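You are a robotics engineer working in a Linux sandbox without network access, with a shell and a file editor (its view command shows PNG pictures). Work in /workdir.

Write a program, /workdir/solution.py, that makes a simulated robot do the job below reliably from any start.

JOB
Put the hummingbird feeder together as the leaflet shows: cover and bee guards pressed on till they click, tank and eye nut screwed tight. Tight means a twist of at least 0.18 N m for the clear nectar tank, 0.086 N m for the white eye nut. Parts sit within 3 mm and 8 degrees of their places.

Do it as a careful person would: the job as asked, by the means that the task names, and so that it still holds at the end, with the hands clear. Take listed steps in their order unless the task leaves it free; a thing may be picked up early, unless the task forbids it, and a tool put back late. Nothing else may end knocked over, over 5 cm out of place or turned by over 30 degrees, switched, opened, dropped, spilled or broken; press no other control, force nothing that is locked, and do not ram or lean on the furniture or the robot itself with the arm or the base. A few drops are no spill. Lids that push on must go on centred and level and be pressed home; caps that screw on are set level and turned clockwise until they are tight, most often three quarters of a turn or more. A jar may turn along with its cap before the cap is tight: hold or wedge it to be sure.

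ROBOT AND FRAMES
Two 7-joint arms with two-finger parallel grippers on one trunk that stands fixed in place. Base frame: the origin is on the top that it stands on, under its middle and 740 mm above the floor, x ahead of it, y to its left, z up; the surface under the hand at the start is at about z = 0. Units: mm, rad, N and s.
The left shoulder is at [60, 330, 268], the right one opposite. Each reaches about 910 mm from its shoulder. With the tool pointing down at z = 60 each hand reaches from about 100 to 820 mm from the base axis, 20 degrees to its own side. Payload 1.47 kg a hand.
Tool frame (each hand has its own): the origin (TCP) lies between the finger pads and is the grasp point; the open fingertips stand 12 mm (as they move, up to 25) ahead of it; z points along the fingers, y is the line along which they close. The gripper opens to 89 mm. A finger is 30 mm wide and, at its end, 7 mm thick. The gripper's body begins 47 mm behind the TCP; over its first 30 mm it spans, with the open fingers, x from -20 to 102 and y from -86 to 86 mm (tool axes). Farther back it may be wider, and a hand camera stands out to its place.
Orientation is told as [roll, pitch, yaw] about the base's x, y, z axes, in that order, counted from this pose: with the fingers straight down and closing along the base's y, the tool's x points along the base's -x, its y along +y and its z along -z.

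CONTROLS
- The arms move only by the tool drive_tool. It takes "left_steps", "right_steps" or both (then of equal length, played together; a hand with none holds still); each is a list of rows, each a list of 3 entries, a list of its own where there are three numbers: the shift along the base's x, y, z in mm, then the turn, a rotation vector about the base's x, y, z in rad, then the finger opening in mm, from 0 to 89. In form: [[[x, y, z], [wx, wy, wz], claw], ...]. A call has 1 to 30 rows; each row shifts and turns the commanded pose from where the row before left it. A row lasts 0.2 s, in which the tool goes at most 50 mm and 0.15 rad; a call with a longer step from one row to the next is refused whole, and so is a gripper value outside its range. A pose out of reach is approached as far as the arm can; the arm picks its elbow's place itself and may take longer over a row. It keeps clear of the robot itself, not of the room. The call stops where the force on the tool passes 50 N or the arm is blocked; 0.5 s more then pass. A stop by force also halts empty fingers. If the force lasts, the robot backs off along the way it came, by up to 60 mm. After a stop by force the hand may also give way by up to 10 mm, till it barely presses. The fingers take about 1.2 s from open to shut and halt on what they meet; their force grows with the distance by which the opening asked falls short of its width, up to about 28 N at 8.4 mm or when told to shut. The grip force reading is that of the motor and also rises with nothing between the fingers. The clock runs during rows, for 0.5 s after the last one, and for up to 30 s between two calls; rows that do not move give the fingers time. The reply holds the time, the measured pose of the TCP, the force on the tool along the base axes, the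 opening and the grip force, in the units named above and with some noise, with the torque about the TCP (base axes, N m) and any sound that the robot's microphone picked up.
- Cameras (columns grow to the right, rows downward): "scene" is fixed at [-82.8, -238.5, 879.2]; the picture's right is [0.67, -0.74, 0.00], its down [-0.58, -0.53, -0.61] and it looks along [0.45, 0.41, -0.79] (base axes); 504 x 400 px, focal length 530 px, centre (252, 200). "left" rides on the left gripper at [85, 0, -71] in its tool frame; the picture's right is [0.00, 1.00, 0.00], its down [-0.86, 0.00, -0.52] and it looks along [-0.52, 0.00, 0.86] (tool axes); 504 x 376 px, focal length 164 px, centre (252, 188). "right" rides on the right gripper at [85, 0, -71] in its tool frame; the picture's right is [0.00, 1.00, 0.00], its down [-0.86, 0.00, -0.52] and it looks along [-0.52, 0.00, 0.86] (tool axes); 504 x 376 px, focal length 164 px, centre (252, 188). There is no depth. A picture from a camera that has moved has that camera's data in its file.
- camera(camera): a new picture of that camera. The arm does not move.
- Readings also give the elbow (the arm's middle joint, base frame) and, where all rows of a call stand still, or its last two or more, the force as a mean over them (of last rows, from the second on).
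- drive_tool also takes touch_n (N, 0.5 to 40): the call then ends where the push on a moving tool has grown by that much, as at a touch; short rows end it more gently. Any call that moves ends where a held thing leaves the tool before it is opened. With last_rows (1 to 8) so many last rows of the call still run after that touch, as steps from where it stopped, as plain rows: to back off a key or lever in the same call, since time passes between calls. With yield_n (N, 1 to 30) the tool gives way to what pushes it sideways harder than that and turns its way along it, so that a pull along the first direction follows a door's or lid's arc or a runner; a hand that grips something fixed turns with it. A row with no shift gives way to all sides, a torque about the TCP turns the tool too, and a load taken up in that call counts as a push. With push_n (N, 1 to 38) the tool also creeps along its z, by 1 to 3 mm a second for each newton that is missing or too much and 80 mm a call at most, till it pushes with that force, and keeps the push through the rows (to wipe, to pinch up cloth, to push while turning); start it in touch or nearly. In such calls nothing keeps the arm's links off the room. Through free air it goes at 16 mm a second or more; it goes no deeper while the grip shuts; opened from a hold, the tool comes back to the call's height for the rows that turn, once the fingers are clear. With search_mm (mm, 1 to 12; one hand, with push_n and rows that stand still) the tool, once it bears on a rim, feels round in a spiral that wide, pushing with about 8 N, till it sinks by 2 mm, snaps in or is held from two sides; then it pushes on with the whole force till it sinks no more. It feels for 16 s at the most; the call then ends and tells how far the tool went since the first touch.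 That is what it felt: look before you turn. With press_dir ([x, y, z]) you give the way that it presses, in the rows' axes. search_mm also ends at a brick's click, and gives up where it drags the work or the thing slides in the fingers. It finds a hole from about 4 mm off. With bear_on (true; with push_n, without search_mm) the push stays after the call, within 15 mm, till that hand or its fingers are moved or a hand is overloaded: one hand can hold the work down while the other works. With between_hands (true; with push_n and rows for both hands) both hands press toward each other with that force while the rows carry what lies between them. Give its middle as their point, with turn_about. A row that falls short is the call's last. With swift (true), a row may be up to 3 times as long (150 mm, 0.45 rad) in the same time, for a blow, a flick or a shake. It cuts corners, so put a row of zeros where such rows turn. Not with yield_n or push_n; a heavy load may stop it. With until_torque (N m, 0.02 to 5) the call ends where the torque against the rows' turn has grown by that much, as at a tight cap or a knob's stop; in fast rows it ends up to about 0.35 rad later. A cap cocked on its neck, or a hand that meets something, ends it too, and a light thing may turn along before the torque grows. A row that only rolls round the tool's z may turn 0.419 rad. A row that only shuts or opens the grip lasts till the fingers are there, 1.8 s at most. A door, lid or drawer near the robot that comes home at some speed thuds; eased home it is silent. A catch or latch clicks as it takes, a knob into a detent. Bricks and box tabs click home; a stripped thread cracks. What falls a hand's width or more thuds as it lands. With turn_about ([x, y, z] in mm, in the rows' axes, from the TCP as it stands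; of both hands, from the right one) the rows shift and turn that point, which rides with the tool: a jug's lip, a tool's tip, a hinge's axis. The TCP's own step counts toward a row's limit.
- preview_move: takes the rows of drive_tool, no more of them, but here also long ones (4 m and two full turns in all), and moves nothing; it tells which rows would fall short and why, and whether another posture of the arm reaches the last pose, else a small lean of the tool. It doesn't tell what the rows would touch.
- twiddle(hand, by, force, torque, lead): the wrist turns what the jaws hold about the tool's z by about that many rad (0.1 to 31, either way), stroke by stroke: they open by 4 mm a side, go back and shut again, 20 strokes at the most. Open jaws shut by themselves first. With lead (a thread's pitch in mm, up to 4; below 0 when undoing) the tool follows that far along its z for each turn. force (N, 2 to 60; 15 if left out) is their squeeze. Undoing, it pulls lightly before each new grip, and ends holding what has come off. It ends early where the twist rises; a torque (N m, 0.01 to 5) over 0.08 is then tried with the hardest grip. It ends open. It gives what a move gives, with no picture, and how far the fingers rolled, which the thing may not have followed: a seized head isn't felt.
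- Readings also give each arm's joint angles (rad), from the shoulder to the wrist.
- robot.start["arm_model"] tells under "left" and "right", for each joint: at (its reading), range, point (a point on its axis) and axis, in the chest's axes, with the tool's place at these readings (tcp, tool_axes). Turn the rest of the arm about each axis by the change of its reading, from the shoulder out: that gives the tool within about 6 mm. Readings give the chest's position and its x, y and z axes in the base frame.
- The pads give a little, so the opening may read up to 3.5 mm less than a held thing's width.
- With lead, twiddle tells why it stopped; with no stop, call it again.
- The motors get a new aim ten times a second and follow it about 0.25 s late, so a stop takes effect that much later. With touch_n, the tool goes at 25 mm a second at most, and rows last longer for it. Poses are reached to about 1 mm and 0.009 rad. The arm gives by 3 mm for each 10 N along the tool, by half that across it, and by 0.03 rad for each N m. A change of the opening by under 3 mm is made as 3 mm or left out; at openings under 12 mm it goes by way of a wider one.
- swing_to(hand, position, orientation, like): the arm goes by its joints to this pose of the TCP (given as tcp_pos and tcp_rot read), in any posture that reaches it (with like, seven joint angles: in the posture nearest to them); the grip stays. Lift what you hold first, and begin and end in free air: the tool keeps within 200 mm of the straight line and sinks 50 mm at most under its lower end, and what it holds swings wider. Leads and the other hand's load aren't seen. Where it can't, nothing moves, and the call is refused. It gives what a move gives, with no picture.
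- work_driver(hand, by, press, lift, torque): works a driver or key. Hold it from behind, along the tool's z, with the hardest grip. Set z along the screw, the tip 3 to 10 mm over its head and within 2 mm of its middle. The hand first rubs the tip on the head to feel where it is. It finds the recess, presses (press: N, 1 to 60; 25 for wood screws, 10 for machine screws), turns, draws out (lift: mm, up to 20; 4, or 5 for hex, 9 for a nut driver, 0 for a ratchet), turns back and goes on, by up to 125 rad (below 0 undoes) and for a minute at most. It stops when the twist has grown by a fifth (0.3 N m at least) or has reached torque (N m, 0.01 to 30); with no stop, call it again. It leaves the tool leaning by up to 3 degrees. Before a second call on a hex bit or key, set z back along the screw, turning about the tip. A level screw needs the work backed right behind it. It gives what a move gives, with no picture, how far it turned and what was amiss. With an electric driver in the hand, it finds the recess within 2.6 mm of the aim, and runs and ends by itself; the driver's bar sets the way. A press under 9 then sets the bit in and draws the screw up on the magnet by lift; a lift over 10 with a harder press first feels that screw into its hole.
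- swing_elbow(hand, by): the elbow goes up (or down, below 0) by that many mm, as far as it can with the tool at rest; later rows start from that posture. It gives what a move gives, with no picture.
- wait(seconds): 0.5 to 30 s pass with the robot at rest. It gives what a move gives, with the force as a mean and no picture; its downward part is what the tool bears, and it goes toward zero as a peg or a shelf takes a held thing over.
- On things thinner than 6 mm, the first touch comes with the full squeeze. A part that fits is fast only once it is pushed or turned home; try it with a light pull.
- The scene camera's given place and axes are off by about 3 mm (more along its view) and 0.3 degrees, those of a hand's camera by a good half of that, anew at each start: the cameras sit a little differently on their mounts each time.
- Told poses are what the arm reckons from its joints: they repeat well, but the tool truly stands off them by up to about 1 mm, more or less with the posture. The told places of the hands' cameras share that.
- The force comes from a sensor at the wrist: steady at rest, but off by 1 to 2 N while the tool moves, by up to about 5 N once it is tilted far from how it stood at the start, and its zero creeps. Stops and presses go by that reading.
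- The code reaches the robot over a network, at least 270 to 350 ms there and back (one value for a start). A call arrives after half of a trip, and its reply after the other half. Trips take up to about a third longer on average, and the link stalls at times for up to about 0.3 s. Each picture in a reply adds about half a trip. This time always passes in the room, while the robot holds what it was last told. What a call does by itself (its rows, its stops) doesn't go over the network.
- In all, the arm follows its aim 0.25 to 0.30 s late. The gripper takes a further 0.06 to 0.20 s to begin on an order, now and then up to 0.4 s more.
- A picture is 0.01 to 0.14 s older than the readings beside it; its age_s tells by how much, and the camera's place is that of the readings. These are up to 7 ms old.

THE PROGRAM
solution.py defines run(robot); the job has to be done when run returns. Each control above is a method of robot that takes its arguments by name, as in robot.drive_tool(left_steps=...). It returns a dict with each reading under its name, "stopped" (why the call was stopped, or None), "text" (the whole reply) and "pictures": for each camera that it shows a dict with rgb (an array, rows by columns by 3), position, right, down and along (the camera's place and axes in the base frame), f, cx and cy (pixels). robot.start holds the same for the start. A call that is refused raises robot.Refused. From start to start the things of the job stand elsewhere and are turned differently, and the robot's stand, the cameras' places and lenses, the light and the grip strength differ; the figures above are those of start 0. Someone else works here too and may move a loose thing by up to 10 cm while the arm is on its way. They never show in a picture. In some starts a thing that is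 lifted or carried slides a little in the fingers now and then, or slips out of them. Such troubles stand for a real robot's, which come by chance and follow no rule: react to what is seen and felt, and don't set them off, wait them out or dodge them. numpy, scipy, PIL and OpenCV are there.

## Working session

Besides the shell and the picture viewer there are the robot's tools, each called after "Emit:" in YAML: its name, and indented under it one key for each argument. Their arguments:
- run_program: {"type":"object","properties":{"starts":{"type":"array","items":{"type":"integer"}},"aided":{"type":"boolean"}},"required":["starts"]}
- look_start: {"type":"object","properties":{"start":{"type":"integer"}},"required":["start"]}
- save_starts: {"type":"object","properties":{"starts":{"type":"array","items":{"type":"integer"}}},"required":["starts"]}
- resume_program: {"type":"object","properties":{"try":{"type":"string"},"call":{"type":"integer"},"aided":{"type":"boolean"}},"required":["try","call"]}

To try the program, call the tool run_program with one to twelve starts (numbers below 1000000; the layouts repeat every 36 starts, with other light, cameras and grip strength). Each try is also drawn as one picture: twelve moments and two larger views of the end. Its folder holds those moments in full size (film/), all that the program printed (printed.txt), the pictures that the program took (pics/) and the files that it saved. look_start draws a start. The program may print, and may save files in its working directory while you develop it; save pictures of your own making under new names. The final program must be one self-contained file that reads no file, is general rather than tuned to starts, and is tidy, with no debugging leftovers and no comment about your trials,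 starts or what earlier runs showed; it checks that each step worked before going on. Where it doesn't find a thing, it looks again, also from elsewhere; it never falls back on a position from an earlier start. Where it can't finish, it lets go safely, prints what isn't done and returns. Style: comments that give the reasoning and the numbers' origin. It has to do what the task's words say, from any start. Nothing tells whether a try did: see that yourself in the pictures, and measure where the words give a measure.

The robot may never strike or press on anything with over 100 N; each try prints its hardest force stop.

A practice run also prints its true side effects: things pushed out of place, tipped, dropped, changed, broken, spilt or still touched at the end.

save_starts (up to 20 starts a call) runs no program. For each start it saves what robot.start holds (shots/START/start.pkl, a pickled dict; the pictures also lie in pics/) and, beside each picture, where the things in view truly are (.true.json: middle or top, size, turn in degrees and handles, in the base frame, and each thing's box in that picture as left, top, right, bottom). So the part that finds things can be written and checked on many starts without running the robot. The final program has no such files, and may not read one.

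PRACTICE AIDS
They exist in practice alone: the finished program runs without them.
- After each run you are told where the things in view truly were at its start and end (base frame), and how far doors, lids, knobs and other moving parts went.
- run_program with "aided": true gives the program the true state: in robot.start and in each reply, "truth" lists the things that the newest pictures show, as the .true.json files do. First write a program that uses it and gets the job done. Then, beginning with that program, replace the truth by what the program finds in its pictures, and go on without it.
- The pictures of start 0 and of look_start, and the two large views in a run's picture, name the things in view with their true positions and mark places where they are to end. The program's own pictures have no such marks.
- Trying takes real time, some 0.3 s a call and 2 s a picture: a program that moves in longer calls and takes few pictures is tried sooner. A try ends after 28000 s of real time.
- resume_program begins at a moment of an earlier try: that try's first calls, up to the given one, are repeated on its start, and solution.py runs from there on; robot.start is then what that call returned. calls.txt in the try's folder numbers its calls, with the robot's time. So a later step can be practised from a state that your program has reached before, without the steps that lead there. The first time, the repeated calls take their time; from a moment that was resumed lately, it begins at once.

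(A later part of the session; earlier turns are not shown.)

```bash
cd /workdir && cat src/10_geom* src/30_robot*
```

```text
import copy
import itertools
import math
import re

import cv2
import numpy as np
from scipy.spatial import ConvexHull
from scipy.spatial.transform import Rotation

# ======================================================================================
# Geometry. A pose is a 4 x 4 matrix; lengths are in mm and angles in rad.
# ======================================================================================

PI = math.pi
DEG = PI / 180
EX, EY, EZ = np.eye(3)
DOWN = np.diag([-1.0, 1.0, -1.0])       # the tool's axes at roll = pitch = yaw = 0


def norm(v):
    return float(np.linalg.norm(v))


def unit(v):
    v = np.asarray(v, float)
    return v / max(norm(v), 1e-12)


def rot(w):
    """The matrix of the rotation vector w (Rodrigues' formula)."""
    x, y, z = (float(c) for c in w)
    a = math.sqrt(x * x + y * y + z * z)
    if a < 1e-12:
        return np.eye(3)
    k = np.array([[0, -z, y], [z, 0, -x], [-y, x, 0]]) / a
    return np.eye(3) + math.sin(a) * k + (1 - math.cos(a)) * k @ k


def rotvec(R):
    return Rotation.from_matrix(R[:3, :3]).as_rotvec()


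def pose(p=(0, 0, 0), R=None):
    T = np.eye(4)
    T[:3, 3] = p
    if R is not None:
        T[:3, :3] = R
    return T


def spin(axis, angle):
    return pose(R=rot(np.asarray(axis, float) * angle))


def inv(T):
    return pose(-T[:3, :3].T @ T[:3, 3], T[:3, :3].T)


def apply(T, points):
    return np.asarray(points, float) @ T[:3, :3].T + T[:3, 3]


def shifted(T, by):
    return pose(T[:3, 3] + by, T[:3, :3])


def turned(T, w, about):
    """T turned by the rotation vector w about a point."""
    R = rot(w)
    return pose(about + R @ (T[:3, 3] - about), R @ T[:3, :3])


def angle_between(a, b):
    return math.acos(max(-1.0, min(1.0, float(np.dot(unit(a), unit(b))))))


def align(a, b):
    """The shortest rotation vector that takes direction a to direction b."""
    axis = np.cross(a, b)
    if norm(axis) < 1e-9:
        axis = np.cross(a, EY if abs(unit(a)[1]) < 0.9 else EX)
    return unit(axis) * angle_between(a, b)


def wrap(a):
    return (a + PI) % (2 * PI) - PI


def heading(v):
    return math.atan2(v[1], v[0])


def level(a):
    """The level unit vector with heading a."""
    return np.array([math.cos(a), math.sin(a), 0.0])


def upright(X, z):
    """Pose X set level at height z."""
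    return pose((X[0, 3], X[1, 3], z), rot(EZ * heading(X[:3, 0])))


def down(yaw):
    return rot(EZ * yaw) @ DOWN


# Every solid is a closed loft: an array (rings, corners, 3), each ring joined to the next.

def lathe(profile, corners):
    """The solid swept about z by a counter-clockwise outline of (radius, z) points."""
    a = np.arange(corners) * 2 * PI / corners
    grow = 1 + (PI / corners) ** 2 / 3      # makes the polygon's mean radius the true one
    return np.array([np.c_[max(r, 0.01) * grow * np.cos(a), max(r, 0.01) * grow * np.sin(a),
                           np.full(corners, z)] for r, z in profile])


def prism(outline, z0, z1):
    """The solid over a convex counter-clockwise outline of (x, y) points."""
    outline = np.asarray(outline, float)
    core = outline.mean(0) + 1e-3 * (outline - outline.mean(0))
    return np.array([np.c_[ring, np.full(len(ring), z)]
                     for ring, z in ((core, z0), (outline, z0), (outline, z1), (core, z1))])


def rectangle(x0, x1, y0, y1):
    return np.array([(x1, y0), (x1, y1), (x0, y1), (x0, y0)], float)


def box(x0, x1, y0, y1, z0, z1):
    return prism(rectangle(x0, x1, y0, y1), z0, z1)


def square_lathe(profile):
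    """As lathe, with a square section; the profile holds (half width, z)."""
    return np.array([np.c_[rectangle(-1, 1, -1, 1) * max(r, 0.01), np.full(4, z)]
                     for r, z in profile])


class Mesh:
    """The four-cornered faces of some solids, and the edges between them."""

    def __init__(self, solids):
        quads, ends, sides = [], [], []
        for s in solids:
            ahead, beside = np.roll(s, -1, 0), np.roll(s, -1, 1)
            index = sum(map(len, quads)) + np.arange(s[..., 0].size).reshape(s.shape[:2])
            quads.append(np.stack([s, beside, np.roll(ahead, -1, 1), ahead], 2).reshape(-1, 4, 3))
            # Each edge runs counter-clockwise round the first of its two faces.
            ends += [np.stack(e, 2).reshape(-1, 2, 3) for e in ((s, beside), (ahead, s))]
            sides += [np.stack([index, np.roll(index, 1, k)], 2).reshape(-1, 2) for k in (0, 1)]
        self.quads, ends, sides = (np.concatenate(x) for x in (quads, ends, sides))
        q = self.quads
        cross = np.cross(q[:, 2] - q[:, 0], q[:, 3] - q[:, 1])
        self.areas = np.linalg.norm(cross, axis=1) / 2
        self.normals = cross / np.maximum(2 * self.areas, 1e-12)[:, None]
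        # The hair-thin rings that close a solid at its axis are no edges.
        width = np.linalg.norm(q[:, 1] - q[:, 0], axis=1) + np.linalg.norm(q[:, 2] - q[:, 3], axis=1)
        self.real = width > 0.3
        keep = self.real[sides].all(1)
        self.ends, self.sides = ends[keep], sides[keep]
        self.sharp = (self.normals[self.sides[:, 0]] * self.normals[self.sides[:, 1]]).sum(1) < 0.5
        self.corners = np.unique(q.reshape(-1, 3).round(2), axis=0)

    def cloud(self, spacing):
        """Points all over the surface, about that far apart."""
        out = []
        for q in self.quads[self.real]:
            nu = 1 + math.ceil(max(norm(q[1] - q[0]), norm(q[2] - q[3])) / spacing)
            nv = 1 + math.ceil(max(norm(q[3] - q[0]), norm(q[2] - q[1])) / spacing)
            u, v = np.linspace(0, 1, nu)[:, None, None], np.linspace(0, 1, nv)[None, :, None]
            out.append(((q[0] * (1 - u) + q[1] * u) * (1 - v)
                        + (q[3] * (1 - u) + q[2] * u) * v).reshape(-1, 3))
        out = np.concatenate(out)
        return out[np.unique(np.round(out / spacing), axis=0, return_index=True)[1]]

    def depth(self, eye, rays):
        """For each ray from the eye, the multiple of it that meets the mesh first (inf: none)."""
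        q = self.quads - eye
        reach = (self.normals * q[:, 0]).sum(1)
        front = (reach < 0) & self.real
        q, reach = q[front], reach[front]
        if not len(q) or not len(rays):
            return np.full(len(rays), np.inf)
        walls = np.cross(q, np.roll(q, -1, 1)).astype(np.float32)
        r32 = rays.astype(np.float32)
        inside = r32 @ walls[:, 0].T <= 0
        for k in (1, 2, 3):
            inside &= r32 @ walls[:, k].T <= 0
        i, j = np.nonzero(inside)
        t = reach[j] / np.minimum((rays[i] * self.normals[front][j]).sum(1), -1e-9)
        out = np.full(len(rays), np.inf)
        np.minimum.at(out, i, t)
        return out


# ======================================================================================
# The shapes of the hand and the arm
# ======================================================================================

HANDS = ("left", "right")


def other(hand):
    return HANDS[1 - HANDS.index(hand)]


def tip_z(opening):
    """How far the fingertips stand ahead of the TCP: each swings on a 55 mm parallel link."""
    return 12 + math.sqrt(55 ** 2 - (35.5 - (89 - opening) / 2) ** 2) - 42


# Boxes (x0, x1, y0, y1, z0, z1) measured with the other hand's camera. In the tool frame: the
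# palm, the body, the wrist, the cable box, the camera and its stalk.
HAND_BOXES = np.array([(-27, 31, -51, 51, -80, -47), (-37, 37, -51, 51, -150, -80),
                       (-42, 42, -42, 42, -290, -150), (-60, -30, -18, 18, -122, -78),
                       (72, 108, -15, 15, -98, -62), (30, 80, -8, 8, -128, -82)], float)
# From a pad's face and tip: the tip, the pad and the two parts of the linkage.
FINGER_BOXES = np.array([(-15, 15, 0, 7, -10, 0), (-15, 15, 0, 13, -44, -10),
                         (-15, 15, 0, 28, -56, -40), (-9, 9, 0, 51, -100, -52)], float)


def finger_boxes(opening, shut_to=None):
    """The boxes of both fingers; with shut_to, all that they sweep while they shut that far."""
    inner = opening if shut_to is None else shut_to
    tips = [tip_z(o) for o in np.linspace(inner, opening, 4)]
    one = FINGER_BOXES + (0, 0, inner / 2, opening / 2, min(tips), max(tips))
    return np.r_[one, one[:, [0, 1, 3, 2, 4, 5]] * (1, 1, -1, -1, 1, 1)]


def hand_boxes(opening, shut_to=None):
    return np.r_[finger_boxes(opening, shut_to), HAND_BOXES]


def box_corners(boxes):
    return np.concatenate([boxes[:, c] for c in itertools.product((0, 1), (2, 3), (4, 5))])


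def box_distances(boxes, points):
    """The distance of each point (columns) from each box (rows); below 0 inside it."""
    p, b = points.T.astype(np.float32), boxes.astype(np.float32)[..., None]
    x, y, z = (np.maximum(b[:, 2 * k] - p[k], p[k] - b[:, 2 * k + 1]) for k in range(3))
    inside = np.minimum(np.maximum(np.maximum(x, y), z), 0)
    return np.sqrt(np.maximum(x, 0) ** 2 + np.maximum(y, 0) ** 2 + np.maximum(z, 0) ** 2) + inside


def segment_distances(a, b, points):
    t = np.clip((points - a) @ (b - a) / max(float((b - a) @ (b - a)), 1e-9), 0, 1)
    return np.linalg.norm(points - a - t[:, None] * (b - a), axis=1)


def about_y(a):
    c, s, o = np.cos(a), np.sin(a), np.zeros_like(a)
    return np.stack([c, o, s, o, o + 1, o, -s, o, c], -1).reshape(np.shape(a) + (3, 3))


def about_z(a):
    c, s, o = np.cos(a), np.sin(a), np.zeros_like(a)
    return np.stack([c, -s, o, s, c, o, o, o, o + 1], -1).reshape(np.shape(a) + (3, 3))


class Arm:
    """The kinematics of one arm. With all joints at 0 it points straight up; joints 1, 3, 5
    and 7 then turn about z and the others about y. The links are those of arm_model."""

    UPPER = np.array([52.5, 0, 293.0])      # shoulder to elbow
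    FORE = np.array([-77.5, 0, 342.5])      # elbow to wrist
    HAND = np.array([-76.0, 0, 246.8])      # wrist to TCP

    def __init__(self, start, hand):
        model = start["arm_model"][hand]
        self.shoulder = np.array(start["chest position"]) + model["point"][0]
        self.limits = np.array(model["range"])
        mirror = np.sign(model["axis"][0][2])       # the left arm's joints count the other way
        self.signs = np.array([mirror, 1, mirror, 1, mirror, 1, mirror])
        self.side = np.sign(self.shoulder[1])

    def frames(self, q):
        """The elbow, the wrist and the tool's pose at the joint readings q."""
        q = np.asarray(q, float) * self.signs
        R3 = about_z(q[0]) @ about_y(q[1]) @ about_z(q[2])
        R4 = R3 @ about_y(q[3])
        R6 = R4 @ about_z(q[4]) @ about_y(q[5])
        elbow = self.shoulder + R3 @ self.UPPER
        wrist = elbow + R4 @ self.FORE
        return elbow, wrist, pose(wrist + R6 @ self.HAND, R6 @ about_z(q[6] + PI))

    def column(self):
        """The foot, the plugs behind it and the column as capsules (end, end, radius)."""
        foot = self.shoulder * (1, 1, 0)
        return [(foot - 30 * EZ, foot - 29 * EZ, 75.0), (foot + (-90, 0, 35), foot + 35 * EZ, 35.0),
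                (foot, self.shoulder, 52.0)]

    def capsules(self, q):
        """The moving links as capsules, from the shoulder to the hand's body."""
        elbow, wrist, T = self.frames(q)
        axis = level(q[0] * self.signs[0] + PI / 2)
        flange = apply(T, (0, 0, -self.HAND[2]))
        return [(self.shoulder - 55 * axis, self.shoulder + 55 * axis, 58.0),
                (self.shoulder, elbow, 75.0), (elbow, wrist, 70.0), (wrist, flange, 58.0),
                (flange, apply(T, (0, 0, -80)), 50.0)]

    def postures(self, T):
        """All postures that reach T, the last joint taken in steps of 3 degrees.

        That joint fixes the wrist's place, its distance fixes the elbow's bend, and the forearm
        must be square to the sixth axis. Gives joint readings, elbows and wrists."""
        q7 = np.tile(np.arange(self.limits[6, 0], self.limits[6, 1], 3 * DEG), 2)
        branch = np.repeat([1.0, -1.0], len(q7) // 2)
        R6 = T[:3, :3] @ about_z(-q7 - PI)
        wrist = T[:3, 3] - R6 @ self.HAND
        d = wrist - self.shoulder
        span = np.linalg.norm(d, axis=1)
        d /= span[:, None]
        a, b = norm(self.UPPER), norm(self.FORE)
        bend = (span ** 2 - a * a - b * b) / (2 * a * b)
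        q4 = (math.atan2(*self.UPPER[::2]) - math.atan2(*self.FORE[::2])
              + np.arccos(np.clip(bend, -1, 1)))
        in_plane = self.UPPER + about_y(q4) @ self.FORE
        lean = np.arctan2(in_plane[:, 0], in_plane[:, 2])
        y6 = R6[:, :, 1]
        along = (d * y6).sum(1)
        e1 = y6 - along[:, None] * d
        size = np.maximum(np.linalg.norm(e1, axis=1), 1e-9)
        e1 /= size[:, None]
        k = -along / size / np.tan(q4 - lean)
        ok = (np.abs(bend) < 1) & (np.abs(k) < 1)
        u = k[:, None] * e1 + (branch * np.sqrt(np.maximum(1 - k * k, 0)))[:, None] * np.cross(d, e1)
        y3, z3 = np.cross(d, u), np.cos(lean)[:, None] * d - np.sin(lean)[:, None] * u
        y3, z3, R6, q4, q7, wrist = (x[ok] for x in (y3, z3, R6, q4, q7, wrist))
        R3 = np.stack([np.cross(y3, z3), y3, z3], 2)
        rest = np.swapaxes(R3 @ about_y(q4), 1, 2) @ R6
        q = np.stack([np.arctan2(z3[:, 1], z3[:, 0]), np.arccos(np.clip(z3[:, 2], -1, 1)),
                      np.arctan2(R3[:, 2, 1], -R3[:, 2, 0]), q4,
                      np.arctan2(-rest[:, 0, 1], rest[:, 1, 1]),
                      np.arctan2(-rest[:, 2, 0], rest[:, 2, 2]), q7], 1)
        twin = q * (1, -1, 1, 1, 1, 1, 1) + (PI, 0, PI, 0, 0, 0, 0)      # the shoulder's other way
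        q = np.r_[q, twin]
        q[:, [0, 2]] = wrap(q[:, [0, 2]])
        q *= self.signs
        ok = ((q > self.limits[:, 0] + 0.01) & (q < self.limits[:, 1] - 0.01)).all(1)
        elbow = self.shoulder + R3 @ self.UPPER
        return q[ok], np.r_[elbow, elbow][ok], np.r_[wrist, wrist][ok]

    def swivel(self, elbow, wrist):
        """How far the elbow is swung out of the upright plane through shoulder and wrist."""
        d, v = wrist - self.shoulder, elbow - self.shoulder
        side = np.cross(d, EZ)
        up = np.cross(side, d) / np.linalg.norm(d, axis=-1, keepdims=True)
        return np.abs(np.arctan2((v * side).sum(-1), (v * up).sum(-1)))

    def posture(self, T):
        """The elbow-up posture that reaches T with room left in all joints, or None.

        The arm moves its joints as little as it can, so it stays in this family of postures,
        in which its links are well above the hand."""
        q, elbow, wrist = self.postures(T)
        swivel = self.swivel(elbow, wrist)
        ok = ((swivel < 15 * DEG) & (np.abs(q[:, 2]) < PI / 2) & (q[:, 3] > 0.75) & (q[:, 3] < 3.06)
              & (np.abs(q[:, 4]) < 1.5) & (np.abs(q[:, 6]) < 2.9))
        return q[ok][swivel[ok].argmin()] if ok.any() else None

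    def polar(self, T, q=None):
        """T as seen from the shoulder: azimuth, radius, height, roll (0: the camera outward) and
        lean (2). The roll is wound as the last joint is in posture q."""
        p = T[:3, 3] - self.shoulder
        R = rot(-EZ * heading(p)) @ T[:3, :3]
        lean = align(-EZ, R[:, 2])
        wound = 0.0 if q is None else -self.signs[6] * q[6]
        roll = wound + wrap(heading(rot(-lean) @ R[:, 0]) - wound)
        return np.array([heading(p), norm(p[:2]), T[2, 3], roll, lean[0], lean[1]])

    def pose_at(self, azimuth, radius, z, roll=0.0, lean_x=0.0, lean_y=0.0):
        return pose(self.shoulder * (1, 1, 0) + radius * level(azimuth) + z * EZ,
                    rot(EZ * azimuth) @ rot((lean_x, lean_y, 0)) @ down(roll + PI))


# The stand of the overhead camera between the arms, as capsules.
MAST = [(np.array([-5.0, 0, 0]), np.array([-25.0, 0, 90]), 55.0),
        (np.array([-60.0, 0, 100]), np.array([-110.0, 0, 750]), 35.0)]
```

```bash
cd /workdir && cat src/20_parts* src/50_rig*
```

```text
# ======================================================================================
# The parts. Their dimensions come from fitting these shapes to close-up pictures.
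# A part's z axis points up as it sits in the finished feeder.
# ======================================================================================

class Kind:
    """One kind of thing: its shape, how it can lie and where it can be gripped.

    fold: the order of its symmetry about z (0: round). lies: for each way it can lie, the
    direction in it that then points down; the first is the one it is best fitted from. grips:
    (middle, closing axis, width, how far the face reaches beyond its middle, cost), without their
    symmetric twins. creases: whether its inner edges are crisp enough to be measured.
    """

    def __init__(self, name, colour, solids, fold, weight_at, lies, grips=(), count=1,
                 creases=True):
        self.name, self.colour, self.fold, self.count = name, colour, fold, count
        self.solids, self.mesh, self.creases = solids, Mesh(solids), creases
        self.weight_at = np.array(weight_at, float)
        corners = self.mesh.corners
        self.hull = corners[ConvexHull(corners).vertices]
        self.middle = (corners.min(0) + corners.max(0)) / 2
        if fold != 1:
            self.middle[:2] = 0
        self.radius = float(np.linalg.norm(corners - self.middle, axis=1).max())
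        self.cell = self.radius / (12 if self.radius < 40 else 22)      # of its outline templates
        self.fine = self.mesh.cloud(0.7 * self.cell)
        self.cloud = self.mesh.cloud(max(2.0, self.radius / 22))        # for collision checks
        self.lies = [unit(d) for d in lies]
        self.grips, self.falls = grips, {}
        self.box = np.c_[corners.min(0), corners.max(0)].reshape(1, 6)

    def settle(self, d):
        """Set down with direction d lowest, it topples till its weight can sink no further."""
        d, step = unit(d), 0.04
        arms = self.hull - self.weight_at
        ring = np.arange(36) * PI / 18
        while step > 1e-3:
            u = unit(np.cross(d, EY if abs(d[1]) < 0.9 else EX))
            near = d * math.cos(step) + math.sin(step) * (np.outer(np.cos(ring), u)
                                                          + np.outer(np.sin(ring), np.cross(d, u)))
            heights = (arms @ near.T).max(0)
            if heights.min() < (arms @ d).max() - 1e-3:
                d = near[heights.argmin()]
            else:
                step /= 2
        return d

    def falls_to(self, d):
        """The index of the way of lying that it topples into from there (None: another)."""
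        key = tuple(np.round(d, 2))
        if key not in self.falls:
            lie, off = self.lie_of(self.lying(self.settle(d), 0, (0, 0)))
            self.falls[key] = lie if off < 10 * DEG else None
        return self.falls[key]

    def lying(self, d, yaw, xy):
        """Its pose on the table with direction d pointing down and its middle over xy."""
        R = rot(EZ * yaw) @ rot(align(d, -EZ))
        return pose(np.r_[np.asarray(xy)[:2] - (R @ self.middle)[:2], (self.hull @ d).max()], R)

    def spins(self, steps):
        """The turns about its own z that leave it looking the same."""
        n = self.fold or steps
        return [spin(EZ, 2 * PI * k / n) for k in range(n)]

    def turn_between(self, X, Y):
        """The angle by which two of its poses differ to the eye."""
        if self.fold == 0:
            return angle_between(X[:3, 2], Y[:3, 2])
        return min(norm(rotvec(inv(X) @ Y @ S)) for S in self.spins(1))

    def lie_of(self, X):
        """The index of the way of lying nearest to pose X, and the angle to it."""
        d = -X[2, :3]
        if self.fold == 0:
            errors = [abs(angle_between(d, EZ) - angle_between(e, EZ)) for e in self.lies]
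        else:
            errors = [min(angle_between(d, S[:3, :3] @ e) for S in self.spins(1))
                      for e in self.lies]
        return int(np.argmin(errors)), min(errors)


def fourfold(*solids):
    return [apply(spin(EZ, k * PI / 2), s) for k in range(4) for s in solids]


def holed(outer, inner, z0, z1):
    return np.array([np.c_[ring, np.full(len(ring), z)]
                     for ring, z in ((inner, z0), (outer, z0), (outer, z1), (inner, z1))])


def petal():
    a = np.arange(12) * PI / 6
    return prism(np.c_[11.8 + 5.4 * np.cos(a), 6.1 * np.sin(a)], 7.8, 10.4)


def holder_block():
    ring = np.array([level(PI / 4 + k * PI / 8)[:2] for k in range(16)])
    return holed(34 * ring / np.abs(ring).max(1)[:, None], 17 * ring, 0, 22)


DECK, COLLAR_TOP, TUBE_TOP = 12.0, 30.0, 31.0       # heights on the cover
TUBE_AT, SOCKET_AT = 46.0, 75.0                     # radii on the cover
COVER_SEAT = 16.0                                   # the cover's height once it has clicked
TANK_TOP, STEM_TOP = 122.0, 170.0                   # heights on the tank, from its mouth
UPRIGHT, UPTURNED, ON_SIDE = (0, 0, -1), (0, 0, 1), (1, 0, 0)

BASIN = Kind("basin", "red",
             [lathe([(0, 0), (59, 0), (61.4, 24), (59.2, 24), (56.8, 2.5), (0, 2.5)], 48)],
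             0, (0, 0, 7), [UPRIGHT], [((0, 60, 20), EY, 4.0, 0, 0)])
COVER = Kind("cover", "red",
             [lathe([(0, 0), (65.6, 0), (65.6, DECK), (21, DECK), (21, COLLAR_TOP),
                     (17.1, COLLAR_TOP), (17.1, DECK), (0, DECK)], 48)]
             + fourfold(holed(rectangle(62, 83, -8, 8),
                              rectangle(SOCKET_AT - 3.6, SOCKET_AT + 3.6, -3.6, 3.6), 0, DECK + 0.1),
                        lathe([(0, 9), (4.2, 9), (4.2, 28.5), (1.7, TUBE_TOP), (0, TUBE_TOP)], 12)
                        + TUBE_AT * EX),
             4, (0, 0, 11), [UPRIGHT], [((0, 0, 24), level(k * PI / 8), 42.0, 0, 0) for k in range(4)])
# The cover clicked onto the basin, in the cover's frame.
BOWL = Kind("covered basin", "red", COVER.solids + [BASIN.solids[0] - COVER_SEAT * EZ],
            4, (0, 0, 0), [UPRIGHT], COVER.grips)
PERCH = Kind("perch", "green",
             [box(-6.3, 6.3, -6.3, 6.3, 0, 13.6),
              square_lathe([(0, -11.6), (2.4, -11.6), (3.2, -10.8), (3.2, 1), (0, 1)]),
              box(5, 33, -2.45, 2.45, 0.3, 4.2),
              apply(pose((33, 0, 2.4), rot(EX * PI / 2)),
                    lathe([(0, -20), (2.6, -20), (2.6, 20), (0, 20)], 12))],
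             1, (8.4, 0, 4),
             [(0.355, 0, -0.935), (0.3, 0, 0.954), (-0.35, 0.937, 0), (-0.35, -0.937, 0),
              (-0.32, 0.885, -0.34), (-0.32, -0.885, -0.34)],
             [((0, 0, 7.5), EY, 13.0, 3, 0), ((0, 0, 10), EX, 13.0, 2, 0.6),
              ((33, 14, 2.4), EX, 5.2, 0, 1.0), ((33, -14, 2.4), EX, 5.2, 0, 1.0)],
             count=4, creases=False)
# Five petals: one pad bears on a petal's tip, the other on the two petals opposite.
FLOWER = Kind("flower", "white",
              [lathe([(4.7, 0), (8.1, 0), (8.1, 11.2), (4.7, 11.2)], 20)]
              + [apply(spin(EZ, k * 2 * PI / 5), petal()) for k in range(5)],
              5, (0, 0, 7.0), [UPRIGHT, UPTURNED],
              [((1, 0, 9), EX, 32.4, 0, 0), ((0, 0, 2), EX, 16.2, 1, 0.5)], count=4)
GUARD = Kind("bee guard", "yellow",
             [lathe([(0, 0), (7.9, 0), (7.9, 10.7), (6.3, 10.8), (5.3, 13.5), (1.5, 15.6),
                     (0, 15.6)], 20)],
             0, (0, 0, 6), [UPRIGHT, ON_SIDE], [((0, 0, 7), EY, 16.0, 1, 0)], count=4, creases=False)
TANK = Kind("tank", "white",
            [lathe([(0, 0), (15.8, 0), (15.8, 21.6), (26.8, 35.5), (26.8, 110), (25.2, 116),
                    (20.8, 120.4), (14.8, TANK_TOP), (4, TANK_TOP), (4, STEM_TOP - 1.5),
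                    (2.5, STEM_TOP), (0, STEM_TOP)], 32)],
            0, (0, 0, 70), [UPRIGHT, ON_SIDE],
            [((0, 0, z), EY, 54.0, 0, abs(z - 70) / 100) for z in (70, 90, 108)], creases=False)
HAT = Kind("rain hat", "red",
           [lathe([(4.1, 14), (12, 14), (59, 0), (61.8, 0), (61.8, 2), (12, 17.1), (12, 30),
                   (4.1, 30)], 48)],
           0, (0, 0, 10), [UPRIGHT], [((0, 0, 27), EY, 24.0, 0, 0)])
MOAT = Kind("ant moat", "green",
            [lathe([(4.25, 0), (20, 0), (23, 20), (21.2, 20), (18.5, 2.5), (8, 2.5), (8, 22),
                    (4.25, 22)], 32)],
            0, (0, 0, 8), [UPRIGHT, UPTURNED, (0.99, 0, -0.15)], [((0, 0, 18), EY, 46.0, 0, 0)])
NUT = Kind("eye nut", "white",
           [lathe([(3.9, 0), (11, 0), (11, 13.3), (9, 15.9), (0, 15.9), (0, 10), (3.9, 10)], 24),
            apply(pose((0, 0, 28), rot(EX * PI / 2)),
                  lathe([(8.5, -3.8), (12.8, -3.8), (14.4, -1.5), (14.4, 1.5), (12.8, 3.8),
                         (8.5, 3.8), (6.9, 1.5), (6.9, -1.5)], 24))],
           2, (0, 0, 17), [UPRIGHT, (0, 0.974, 0.225), (0.993, 0, -0.12)],
           [((0, 0, 36), EY, 7.6, 0, 0), ((0, 0, 28), EX, 29.0, 0.5, 0.3), ((0, 0, 7), EX, 22.0, 2, 0)])
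PARTS = [BASIN, COVER, PERCH, FLOWER, GUARD, TANK, HAT, MOAT, NUT]

# The wooden holders and the leaflet are only in the way.
BLOCK = Kind("wooden block", "wood", [holder_block()], 4, (0, 0, 10), [UPRIGHT])
BAR = Kind("wooden bar", "wood", [box(-135, 135, -20, 20, 0, 18)], 2, (0, 0, 9), [UPRIGHT])
KINDS = PARTS + [BLOCK, BAR]
# An A3 sheet leaning back by 30 degrees; x points from its foot to its back.
LEAFLET_FACE = pose((0, 0, 4), rot(EY * 30 * DEG))
LEAFLET = Kind("leaflet", "paper", [apply(LEAFLET_FACE, box(0, 3, -210, 210, 0, 298))],
               1, (75, 0, 130), [], creases=False)


class Thing:
    """One thing on the table. seat: its pose on the cover, once it has been fitted."""

    def __init__(self, kind, X):
        self.kind, self.X, self.seat = kind, X, None
        self.rating, self.range = 0.0, np.inf

    @property
    def middle(self):
        return apply(self.X, self.kind.middle)

    def distance(self, point):
        return float(np.linalg.norm(self.kind.cloud - apply(inv(self.X), point), axis=1).min())


# ======================================================================================
# The robot's controls
# ======================================================================================

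ROW_MM, ROW_RAD, ROWS = 48.0, 0.145, 30      # just under drive_tool's limits


class Rig:
    """Sends calls to the robot and keeps the newest readings."""

    def __init__(self, robot):
        self.robot, self.reply = robot, dict(robot.start)
        self.arms = {hand: Arm(robot.start, hand) for hand in HANDS}
        self.mounts = {hand: np.zeros(6) for hand in HANDS}
        self.asked = {hand: float(robot.start[hand + "_opening"]) for hand in HANDS}
        self.sounds = []

    def call(self, control, **arguments):
        self.reply.update(getattr(self.robot, control)(**arguments))
        self.sounds += re.findall(r"heard: (.*)", self.reply["text"])
        return self.reply

    def read(self, hand, name):
        return np.array(self.reply[hand + "_" + name], float)

    def tool(self, hand):
        return pose(self.read(hand, "tcp_pos"),
                    Rotation.from_euler("xyz", self.read(hand, "tcp_rot")).as_matrix() @ DOWN)

    def joints(self, hand):
        return self.read(hand, "joint angles")

    def opening(self, hand):
        return float(self.read(hand, "opening"))

    def shapes(self):
        """The whole robot as capsules."""
        return MAST + [c for hand, arm in self.arms.items()
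                       for c in arm.column() + arm.capsules(self.joints(hand))]

    def picture(self, hand):
        shot = self.call("camera", camera=hand)["pictures"][hand]
        return Picture(shot, self.shapes(), self.tool(hand), self.opening(hand), self.mounts[hand])

    def rows(self, hand, poses, mm=ROW_MM, rad=ROW_RAD, start=None):
        """The rows that lead through the poses, from start or else from the measured pose."""
        out, at = [], self.tool(hand) if start is None else start
        for T in poses:
            shift, turn = T[:3, 3] - at[:3, 3], rotvec(T[:3, :3] @ at[:3, :3].T)
            n = max(1, math.ceil(norm(shift) / mm), math.ceil(norm(turn) / rad))
            out += [[(shift / n).tolist(), (turn / n).tolist(), self.asked[hand]]] * n
            at = T
        return out

    def slide(self, hand, by, count):
        return [[(np.asarray(by, float) / count).tolist(), [0, 0, 0], self.asked[hand]] for _ in range(count)]

    def still(self, hand, count):
        return self.slide(hand, (0, 0, 0), count)

    def in_reach(self, hand, rows):
        try:
            return "fall short" not in self.call("preview_move", **{hand + "_steps": rows})["text"]
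        except self.robot.Refused:
            return False

    def play(self, hand, rows, **options):
        """Runs rows; gives the reason if they were stopped."""
        for first in range(0, len(rows), ROWS):
            stopped = self.call("drive_tool", **{hand + "_steps": rows[first:first + ROWS]},
                                **options)["stopped"]
            if stopped:
                return stopped
        return None

    def drive(self, hand, poses, mm=ROW_MM, rad=ROW_RAD, **options):
        return self.play(hand, self.rows(hand, poses, mm, rad), **options)

    def stand(self, hand, count, **options):
        return self.play(hand, self.still(hand, count), **options)

    def fingers(self, hand, opening):
        self.asked[hand] = float(np.clip(opening, 0, 89))
        self.stand(hand, 1)

    def settle_at(self, hand, T, within=0.45):
        """A move ends up to 1 mm off, by chance; it is repeated till it ends nearer."""
        for _ in range(4):
            at = self.tool(hand)
            off = (at - T)[:3, 3]
            if norm(off[:2]) < within and abs(off[2]) < 1.2 and norm(rotvec(inv(T) @ at)) < 0.015:
                return
            self.drive(hand, [T])

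    def twist(self, hand):
        """The torque about the vertical on the resting tool: the mean of the last reading and a
        new one, each good to 0.01 N m."""
        last = self.read(hand, "ft_torque")[2]
        return float(last + self.call("wait", seconds=0.5)[hand + "_ft_torque"][2]) / 2
```

```bash
cd /workdir && cat src/60_plan*
```

```text
# ======================================================================================
# Planning: what is in the way, how to get past it and how to take hold of a part
# ======================================================================================

FAR = 40.0          # gaps wider than this are not worked out
RAILING = 240.0     # the railing and its posts stand about 260 mm behind the leaflet's foot
# The leaflet stands like a tent; this is its front and back.
TENT = Kind("leaflet", "paper", LEAFLET.solids + [box(150, 215, -210, 210, 0, 262)], 1, (0, 0, 0), [])


class Room:
    """All that one hand, its load and its arm have to keep clear of while the other is parked."""

    def __init__(self, rig, hand, things, leaflet):
        self.arm, self.leaflet = rig.arms[hand], leaflet
        self.things = list(things) + ([] if leaflet is None else [Thing(TENT, leaflet)])
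        self.middles = np.array([t.middle for t in self.things]).reshape(-1, 3)
        self.radii = np.array([t.kind.radius for t in self.things])
        # The robot keeps a wider berth round the parked arm, as preview_move shows.
        own, parked = self.arm, rig.arms[other(hand)]
        capsules = (MAST + own.column() + [(own.shoulder, own.shoulder, 85.0)]
                    + [(a, b, radius + 10) for a, b, radius in parked.column()]
                    + [(parked.shoulder, parked.shoulder + 250 * EZ, 120.0)])
        self.balls = np.array([np.r_[p, radius] for a, b, radius in capsules
                               for p in np.linspace(a, b, 2 + int(norm(b - a) / 30))])

    def behind(self, points):
        """How far the points are from the railing."""
        return np.inf if self.leaflet is None else RAILING - apply(inv(self.leaflet), points)[..., 0]

    def robot_gap(self, X, boxes):
        return float((box_distances(boxes, apply(inv(X), self.balls[:, :3])) - self.balls[:, 3]).min())

    def gap(self, X, boxes):
        """The distance between boxes at pose X and the things, the railing or the robot."""
        to_local = inv(X)
        gap = min(FAR, np.min(self.behind(apply(X, box_corners(boxes)))), self.robot_gap(X, boxes))
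        near = box_distances(boxes, apply(to_local, self.middles)) < self.radii + FAR
        for k in np.nonzero(near.any(0))[0]:
            thing = self.things[k]
            cloud = apply(to_local @ thing.X, thing.kind.cloud)
            # The leaflet is measured less well than the parts, and its points lie farther apart.
            gap = min(gap, box_distances(boxes[near[:, k]], cloud).min() - 10 * (thing.kind is TENT))
        return float(gap)

    def hand_gap(self, T, opening, shut_to=None):
        """As gap, for the hand. Its body is known less exactly than its fingers, by 4 mm."""
        boxes = hand_boxes(opening, shut_to)
        boxes[-len(HAND_BOXES):] += (-4, 4) * 3
        return self.gap(T, boxes) if lowest(T, boxes) > 0.5 else -1.0

    def arm_clear(self, q):
        for k, (a, b, radius) in enumerate(self.arm.capsules(q)[1:4]):
            if min(a[2], b[2], np.min(self.behind(np.array([a, b])))) < radius + 5:
                return False
            if k and (segment_distances(a, b, self.balls[:, :3]) - self.balls[:, 3]).min() < radius + 5:
                return False
            for n in np.nonzero(segment_distances(a, b, self.middles) < self.radii + radius + 10)[0]:
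                thing = self.things[n]
                if segment_distances(a, b, apply(thing.X, thing.kind.cloud)).min() < radius + 10:
                    return False
        return True

    def posture(self, T):
        q = self.arm.posture(T)
        return q if q is not None and self.arm_clear(q) else None

    def laden_gap(self, T, opening, load):
        """As hand_gap, for a hand with what it holds (load may be None)."""
        gap = self.hand_gap(T, opening)
        if load is None:
            return gap
        X = T @ inv(load.G)
        return min(gap, self.gap(X, load.kind.box), apply(X, load.kind.hull)[:, 2].min() + 2)

    def allows(self, T, opening, load=None):
        return (self.posture(T) is not None and self.laden_gap(T, opening, load) > 12
                and self.robot_gap(T, hand_boxes(opening)) > 30)

    def routes(self, start, q, goal, opening, load=None):
        """Free ways from start (in posture q) to goal, the lowest first: up, over and down.

        The way over is an arc about the shoulder, so it neither crosses the arm's foot nor winds
        up the last joint. Each way is a list of legs, each leg a list of poses."""
        arm, end = self.arm, self.posture(goal)
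        if end is None:
            return

        def margins(T):     # the ends may lie closer to things than the way between them
            return np.array([min(14, self.laden_gap(T, opening, load) - 1.5),
                             min(25, self.robot_gap(T, hand_boxes(opening)) - 1.5)])

        def legs(corners, least):
            out = []
            for a, b in zip(corners, corners[1:]):
                d = b - a
                n = math.ceil(max(norm(d[:3] * (max(a[1], b[1]), 1, 1)) / 35,
                                  (abs(d[0] + d[3]) + norm(d[4:])) / 0.14) - 1e-6)
                poses = [arm.pose_at(*v) for v in np.linspace(a, b, n + 1)]
                if (any((margins(T) < least - 1.5).any() for T in poses[1:])
                        or any(self.posture(T) is None for T in poses[:0:-2])):
                    return None
                out += [poses] * (n > 0)
            return out

        def climb(T, posture, z):
            """Straight up, or else first back along the fingers or away from the shoulder."""
            at = arm.polar(T, posture)
            for via in [arm.polar(backed(T, by), posture) for by in (0, 70, 150)] + [at + (0, 90, 15, 0, 0, 0)]:
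                top = np.r_[via[:2], max(z, via[2]), via[3:]]
                way = legs([at, via, top], margins(T))
                if way is not None:
                    return top, way
            return None, None

        if norm((start - goal)[:3, 3]) < 130:
            way = legs([arm.polar(start, q), arm.polar(goal, end)], np.minimum(margins(start), margins(goal)))
            if way is not None:
                yield way or [[goal]]
        for z in max(start[2, 3], goal[2, 3]) + np.array([0, 25, 50, 80, 120, 170, 230, 300]):
            (a, first), (b, last) = climb(start, q, z), climb(goal, end, z)
            if first is None or last is None:
                continue
            detours = [[np.r_[p[0], radius, z, p[3], 0, 0] for p in (a, b)] for radius in (480, 340, 170)]
            ways = (legs([a] + detour + [b], np.array([14, 25])) for detour in [[]] + detours)
            for way in itertools.islice((w for w in ways if w is not None), 2):
                yield first + way + [leg[::-1] for leg in last[::-1]] or [[goal]]


def lowest(T, boxes):
    return float((box_corners(boxes) @ T[2, :3]).min() + T[2, 3])


def backed(T, by):
    """The tool's pose T drawn back along its fingers."""
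    return shifted(T, -by * T[:3, 2])


def open_for(width):
    """The opening that leaves 6 mm on each side of a part."""
    return min(89.0, width + 12)


class Grasps:
    """All ways to hold one kind of part: each grip, from each side in steps of 7.5 degrees, at
    several places on the pads. G is the tool's pose in the part's frame."""

    made = {}

    @classmethod
    def of(cls, kind):
        if kind not in cls.made:
            cls.made[kind] = cls(kind)
        return cls.made[kind]

    def __init__(self, kind):
        self.kind, self.checked = kind, {}
        rows = []
        ways = itertools.product(kind.grips, (1, -1), np.arange(48) * PI / 24)
        for (middle, axis, width, reach, cost), sign, angle in ways:
            y = sign * unit(axis)
            z = rot(y * angle) @ (-EZ if abs(y[2]) < 0.5 else EX)
            R = np.c_[np.cross(y, z), y, z]
            # The pad covers the grip by 4 mm at least; its middle, back from the tip, holds best.
            edge = 11 + reach
            for across, depth in itertools.product((0, -5, 5, -9, 9, -edge, edge),
                                                   (4 - reach, 5, 7, 10, 15)):
                G = pose(np.array(middle) - R @ (across, 0, tip_z(width) - depth), R)
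                rows.append((G, width, cost + (across / 12) ** 2 + 0.12 * max(0, 10 - depth)
                             + 0.004 * depth))
        self.G, self.width, self.cost = (np.array(x) for x in zip(*rows))
        self.tips = np.array([tip_z(w) for w in self.width])

    def fits(self, k):
        if k not in self.checked:
            self.checked[k] = clasps(self.kind, self.G[k], self.width[k])
        return self.checked[k]


def clasps(kind, G, width):
    """Whether nothing but the pads' faces touches the part when the hand holds it at G."""
    gaps = box_distances(hand_boxes(open_for(width), width + 3), apply(inv(G), kind.cloud)).min(1)
    return gaps.min() > 0.6


def lean_of(T):
    """The angle between the fingers and straight down."""
    return np.arccos(np.clip(-T[..., 2, 2], -1, 1))


MAX_LEAN = 58 * DEG     # beyond it the wrist comes down to the table


class Seat:
    """A place in the feeder. entry: the height over it at which the part comes free.
    lean: how far the hand may lean there. screwed: the part is turned about the tool's axis."""

    def __init__(self, kind, X, entry, lean=25 * DEG, screwed=False, twins=True):
        self.X, self.entry, self.lean, self.screwed = X, entry, lean, screwed
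        self.poses = [X @ S for S in (kind.spins(24) if twins else [np.eye(4)])]

    def bound(self, grasps):
        """For each grasp, the least that it can cost here."""
        lean = lean_of(grasps.G)
        usable = lean < self.lean
        if self.screwed:
            usable = (lean < DEG) & (np.linalg.norm(grasps.G[:, :2, 3], axis=1) < 0.1)
        return np.where(usable, (lean / (20 * DEG)) ** 2, np.inf)

    def options(self, G, width):
        """(Cost beyond the bound, the part's pose) for a hand that holds the part at G."""
        return [(0.0, X) for X in self.poses]


class Spot:
    """A place on the table, where the part is to lie with direction d pointing down."""

    entry, screwed = 12.0, False

    def __init__(self, kind, d, xy):
        self.kind, self.xy = kind, xy
        self.lie = kind.lie_of(kind.lying(d, 0, xy))[0]
        self.downs = np.array([S[:3, :3] @ d for S in kind.spins(24)])

    def lean(self, G):
        """How far a hand that holds the part at G has to lean for it to lie so."""
        return math.acos(min(1.0, (self.downs @ G[:3, 2]).max()))

    def bound(self, grasps):
        lean = np.arccos(np.clip((grasps.G[:, :3, 2] @ self.downs.T).max(1), -1, 1))
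        return (np.minimum(lean, MAX_LEAN) / (50 * DEG)) ** 2 + np.maximum(lean - MAX_LEAN, 0) * 2

    def options(self, G, width):
        """Where the hand can't turn a small part all the way, it lets go where the part will
        topple the rest, and a little over the table if the fingers would reach it first."""
        kind, small = self.kind, self.kind.radius < 35
        lie = self.downs[(self.downs @ G[:3, 2]).argmax()]
        lean, axis = angle_between(lie, G[:3, 2]), unit(np.cross(lie, G[:3, 2]))
        boxes, least = hand_boxes(open_for(width), width), max(0.0, lean - MAX_LEAN)
        best = (np.inf, None, None)
        for short in np.arange(least, min(lean, 75 * DEG) + 1e-6, 6 * DEG):
            d, beyond = (rot(axis * a) @ lie for a in (short, short + 12 * DEG))
            if short > 0 and not (small and kind.falls_to(beyond) == self.lie):
                break
            drop = max(0.0, 2.0 - lowest(kind.lying(d, 0, self.xy) @ G, boxes))
            cost = 2 * (short - least) + 0.25 * drop
            if drop <= (12 if small else 0) and cost < best[0]:
                best = (cost, d, drop)
        cost, d, drop = best
        return [] if d is None else [(cost, shifted(kind.lying(d, k * PI / 12, self.xy), drop * EZ))
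                                     for k in range(24)]


class Plan:
    """With which hand and grasp a part is taken (tool pose: pick) and where it is let go."""

    def __init__(self, cost, hand, G, width, pick, rest, goal):
        self.cost, self.hand, self.G, self.width = cost, hand, G, width
        self.pick, self.rest, self.goal = pick, rest, goal


class Planner:
    """Searches the grasps of one part with one hand, from the most promising on.
    least: the narrowest gap that the fingers may leave to other things."""

    def __init__(self, room, hand, kind, least=1.0):
        self.room, self.hand, self.kind, self.arm, self.least = room, hand, kind, room.arm, least
        self.reached, self.checks = {}, 0

    def arm_cost(self, poses):
        """The cost of the postures for poses, kept for others within a few mm and degrees."""
        key = np.round(np.array(poses)[:, :3, 1:] * (15, 15, 1 / 25)).astype(int).tobytes()
        if key not in self.reached:
            cost = 0.0
            for T in poses:
                q = self.room.posture(T)
                if q is None:
                    cost = np.inf
                    break
                # Near a joint's end, stretched, or with a straight wrist, it moves less surely.
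                cost = max(cost, 0.1 * (q[6] / 2.9) ** 2 + 0.8 * (q[6] / 2.9) ** 10
                           + 4 * max(0, q[3] - 2.9) + 2 * max(0, 1.1 - q[3])
                           + 2 * abs(q[4]) * max(0, 0.5 - abs(q[5])))
            self.reached[key] = cost
        return self.reached[key]

    def hand_cost(self, poses, width):
        self.checks += 1
        cost = 0.0
        for T in poses:
            gap = self.room.hand_gap(T, open_for(width), width)
            if gap < self.least:
                return np.inf
            # Up to 35 mm from its own foot, the robot may refuse a pose.
            cost = max(cost, 0.12 * (4 - gap), 0.04 * (35 - self.room.robot_gap(T, hand_boxes(open_for(width)))))
        return cost

    def best_rest(self, goal, G, width, below=np.inf, like=None):
        """The cheapest pose in which to leave the part at the goal: (cost, pose). It costs a
        little to differ from the pose like."""
        ranked = []
        for k, (cost, X) in enumerate(goal.options(G, width)):
            T = X @ G
            cost += self.arm_cost([T, shifted(T, (goal.entry + 45) * EZ)])
            if like is not None:
                cost += 0.5 * norm(rotvec(inv(like) @ X)) + 0.01 * norm((X - like)[:3, 3])
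            if goal.screwed:        # wound up for a long first stroke
                cost += 0.3 * abs(self.arm.polar(T)[3] - 2.2)
            elif isinstance(goal, Spot) and self.kind.fold == 1:
                # Left crosswise, it can be taken again with the hand either way round.
                cost += 0.3 * abs(math.cos(self.arm.polar(T)[3]))
            ranked.append((cost, k, X))
        best = (below, None)
        for cost, _, X in sorted(ranked):
            if cost >= best[0]:
                break
            cost += self.hand_cost([X @ G, shifted(X @ G, goal.entry * EZ)], width)
            if cost < best[0]:
                best = (cost, X)
        return best if best[1] is not None else (np.inf, None)

    def plan(self, X, goals, barred=()):
        """The cheapest plan from pose X to one of the goals (all of one type), or None.
        barred: tool poses at which the part is not to be taken again."""
        grasps, best = Grasps.of(self.kind), None
        picks = np.array([X @ S for S in self.kind.spins(24)])[:, None] @ grasps.G
        up = picks[..., 2, :]
        tips = (up[..., 3] + up[..., 2] * grasps.tips - 15 * np.abs(up[..., 0])
                - (grasps.width / 2 + 13) * np.abs(up[..., 1]))
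        lean = lean_of(picks)
        bounds = np.where((lean < MAX_LEAN) & (tips > 1.4),
                          (lean / (50 * DEG)) ** 2 + 0.15 * np.maximum(0, 2.5 - tips), np.inf)
        fixed = grasps.cost + goals[0].bound(grasps)
        total = fixed + bounds.min(0)
        for k in np.argsort(total):
            below = np.inf if best is None else best.cost - 0.03
            if total[k] >= below or self.checks > (3000 if best is None else 600):
                break
            G, width = grasps.G[k], grasps.width[k]
            ranked = sorted((bounds[v, k] + self.arm_cost([T, backed(T, 70)]), v)
                            for v, T in enumerate(picks[:, k]) if bounds[v, k] < np.inf)
            if fixed[k] + ranked[0][0] >= below or not grasps.fits(k):
                continue
            cost, pick = below - fixed[k], None
            for least, v in ranked:
                T = picks[v, k]
                if least < cost and all(norm(rotvec(inv(B) @ T)) > 0.3 or norm((B - T)[:3, 3]) > 20 for B in barred):
                    total_cost = least + self.hand_cost([T, shifted(T, 20 * EZ)], width)
                    if total_cost < cost:
                        cost, pick = total_cost, T
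            if pick is None:
                continue
            for goal in goals:
                below = np.inf if best is None else best.cost
                more, rest = self.best_rest(goal, G, width, below - fixed[k] - cost)
                if rest is not None:
                    best = Plan(fixed[k] + cost + more, self.hand, G, width, pick, rest, goal)
        return best
```

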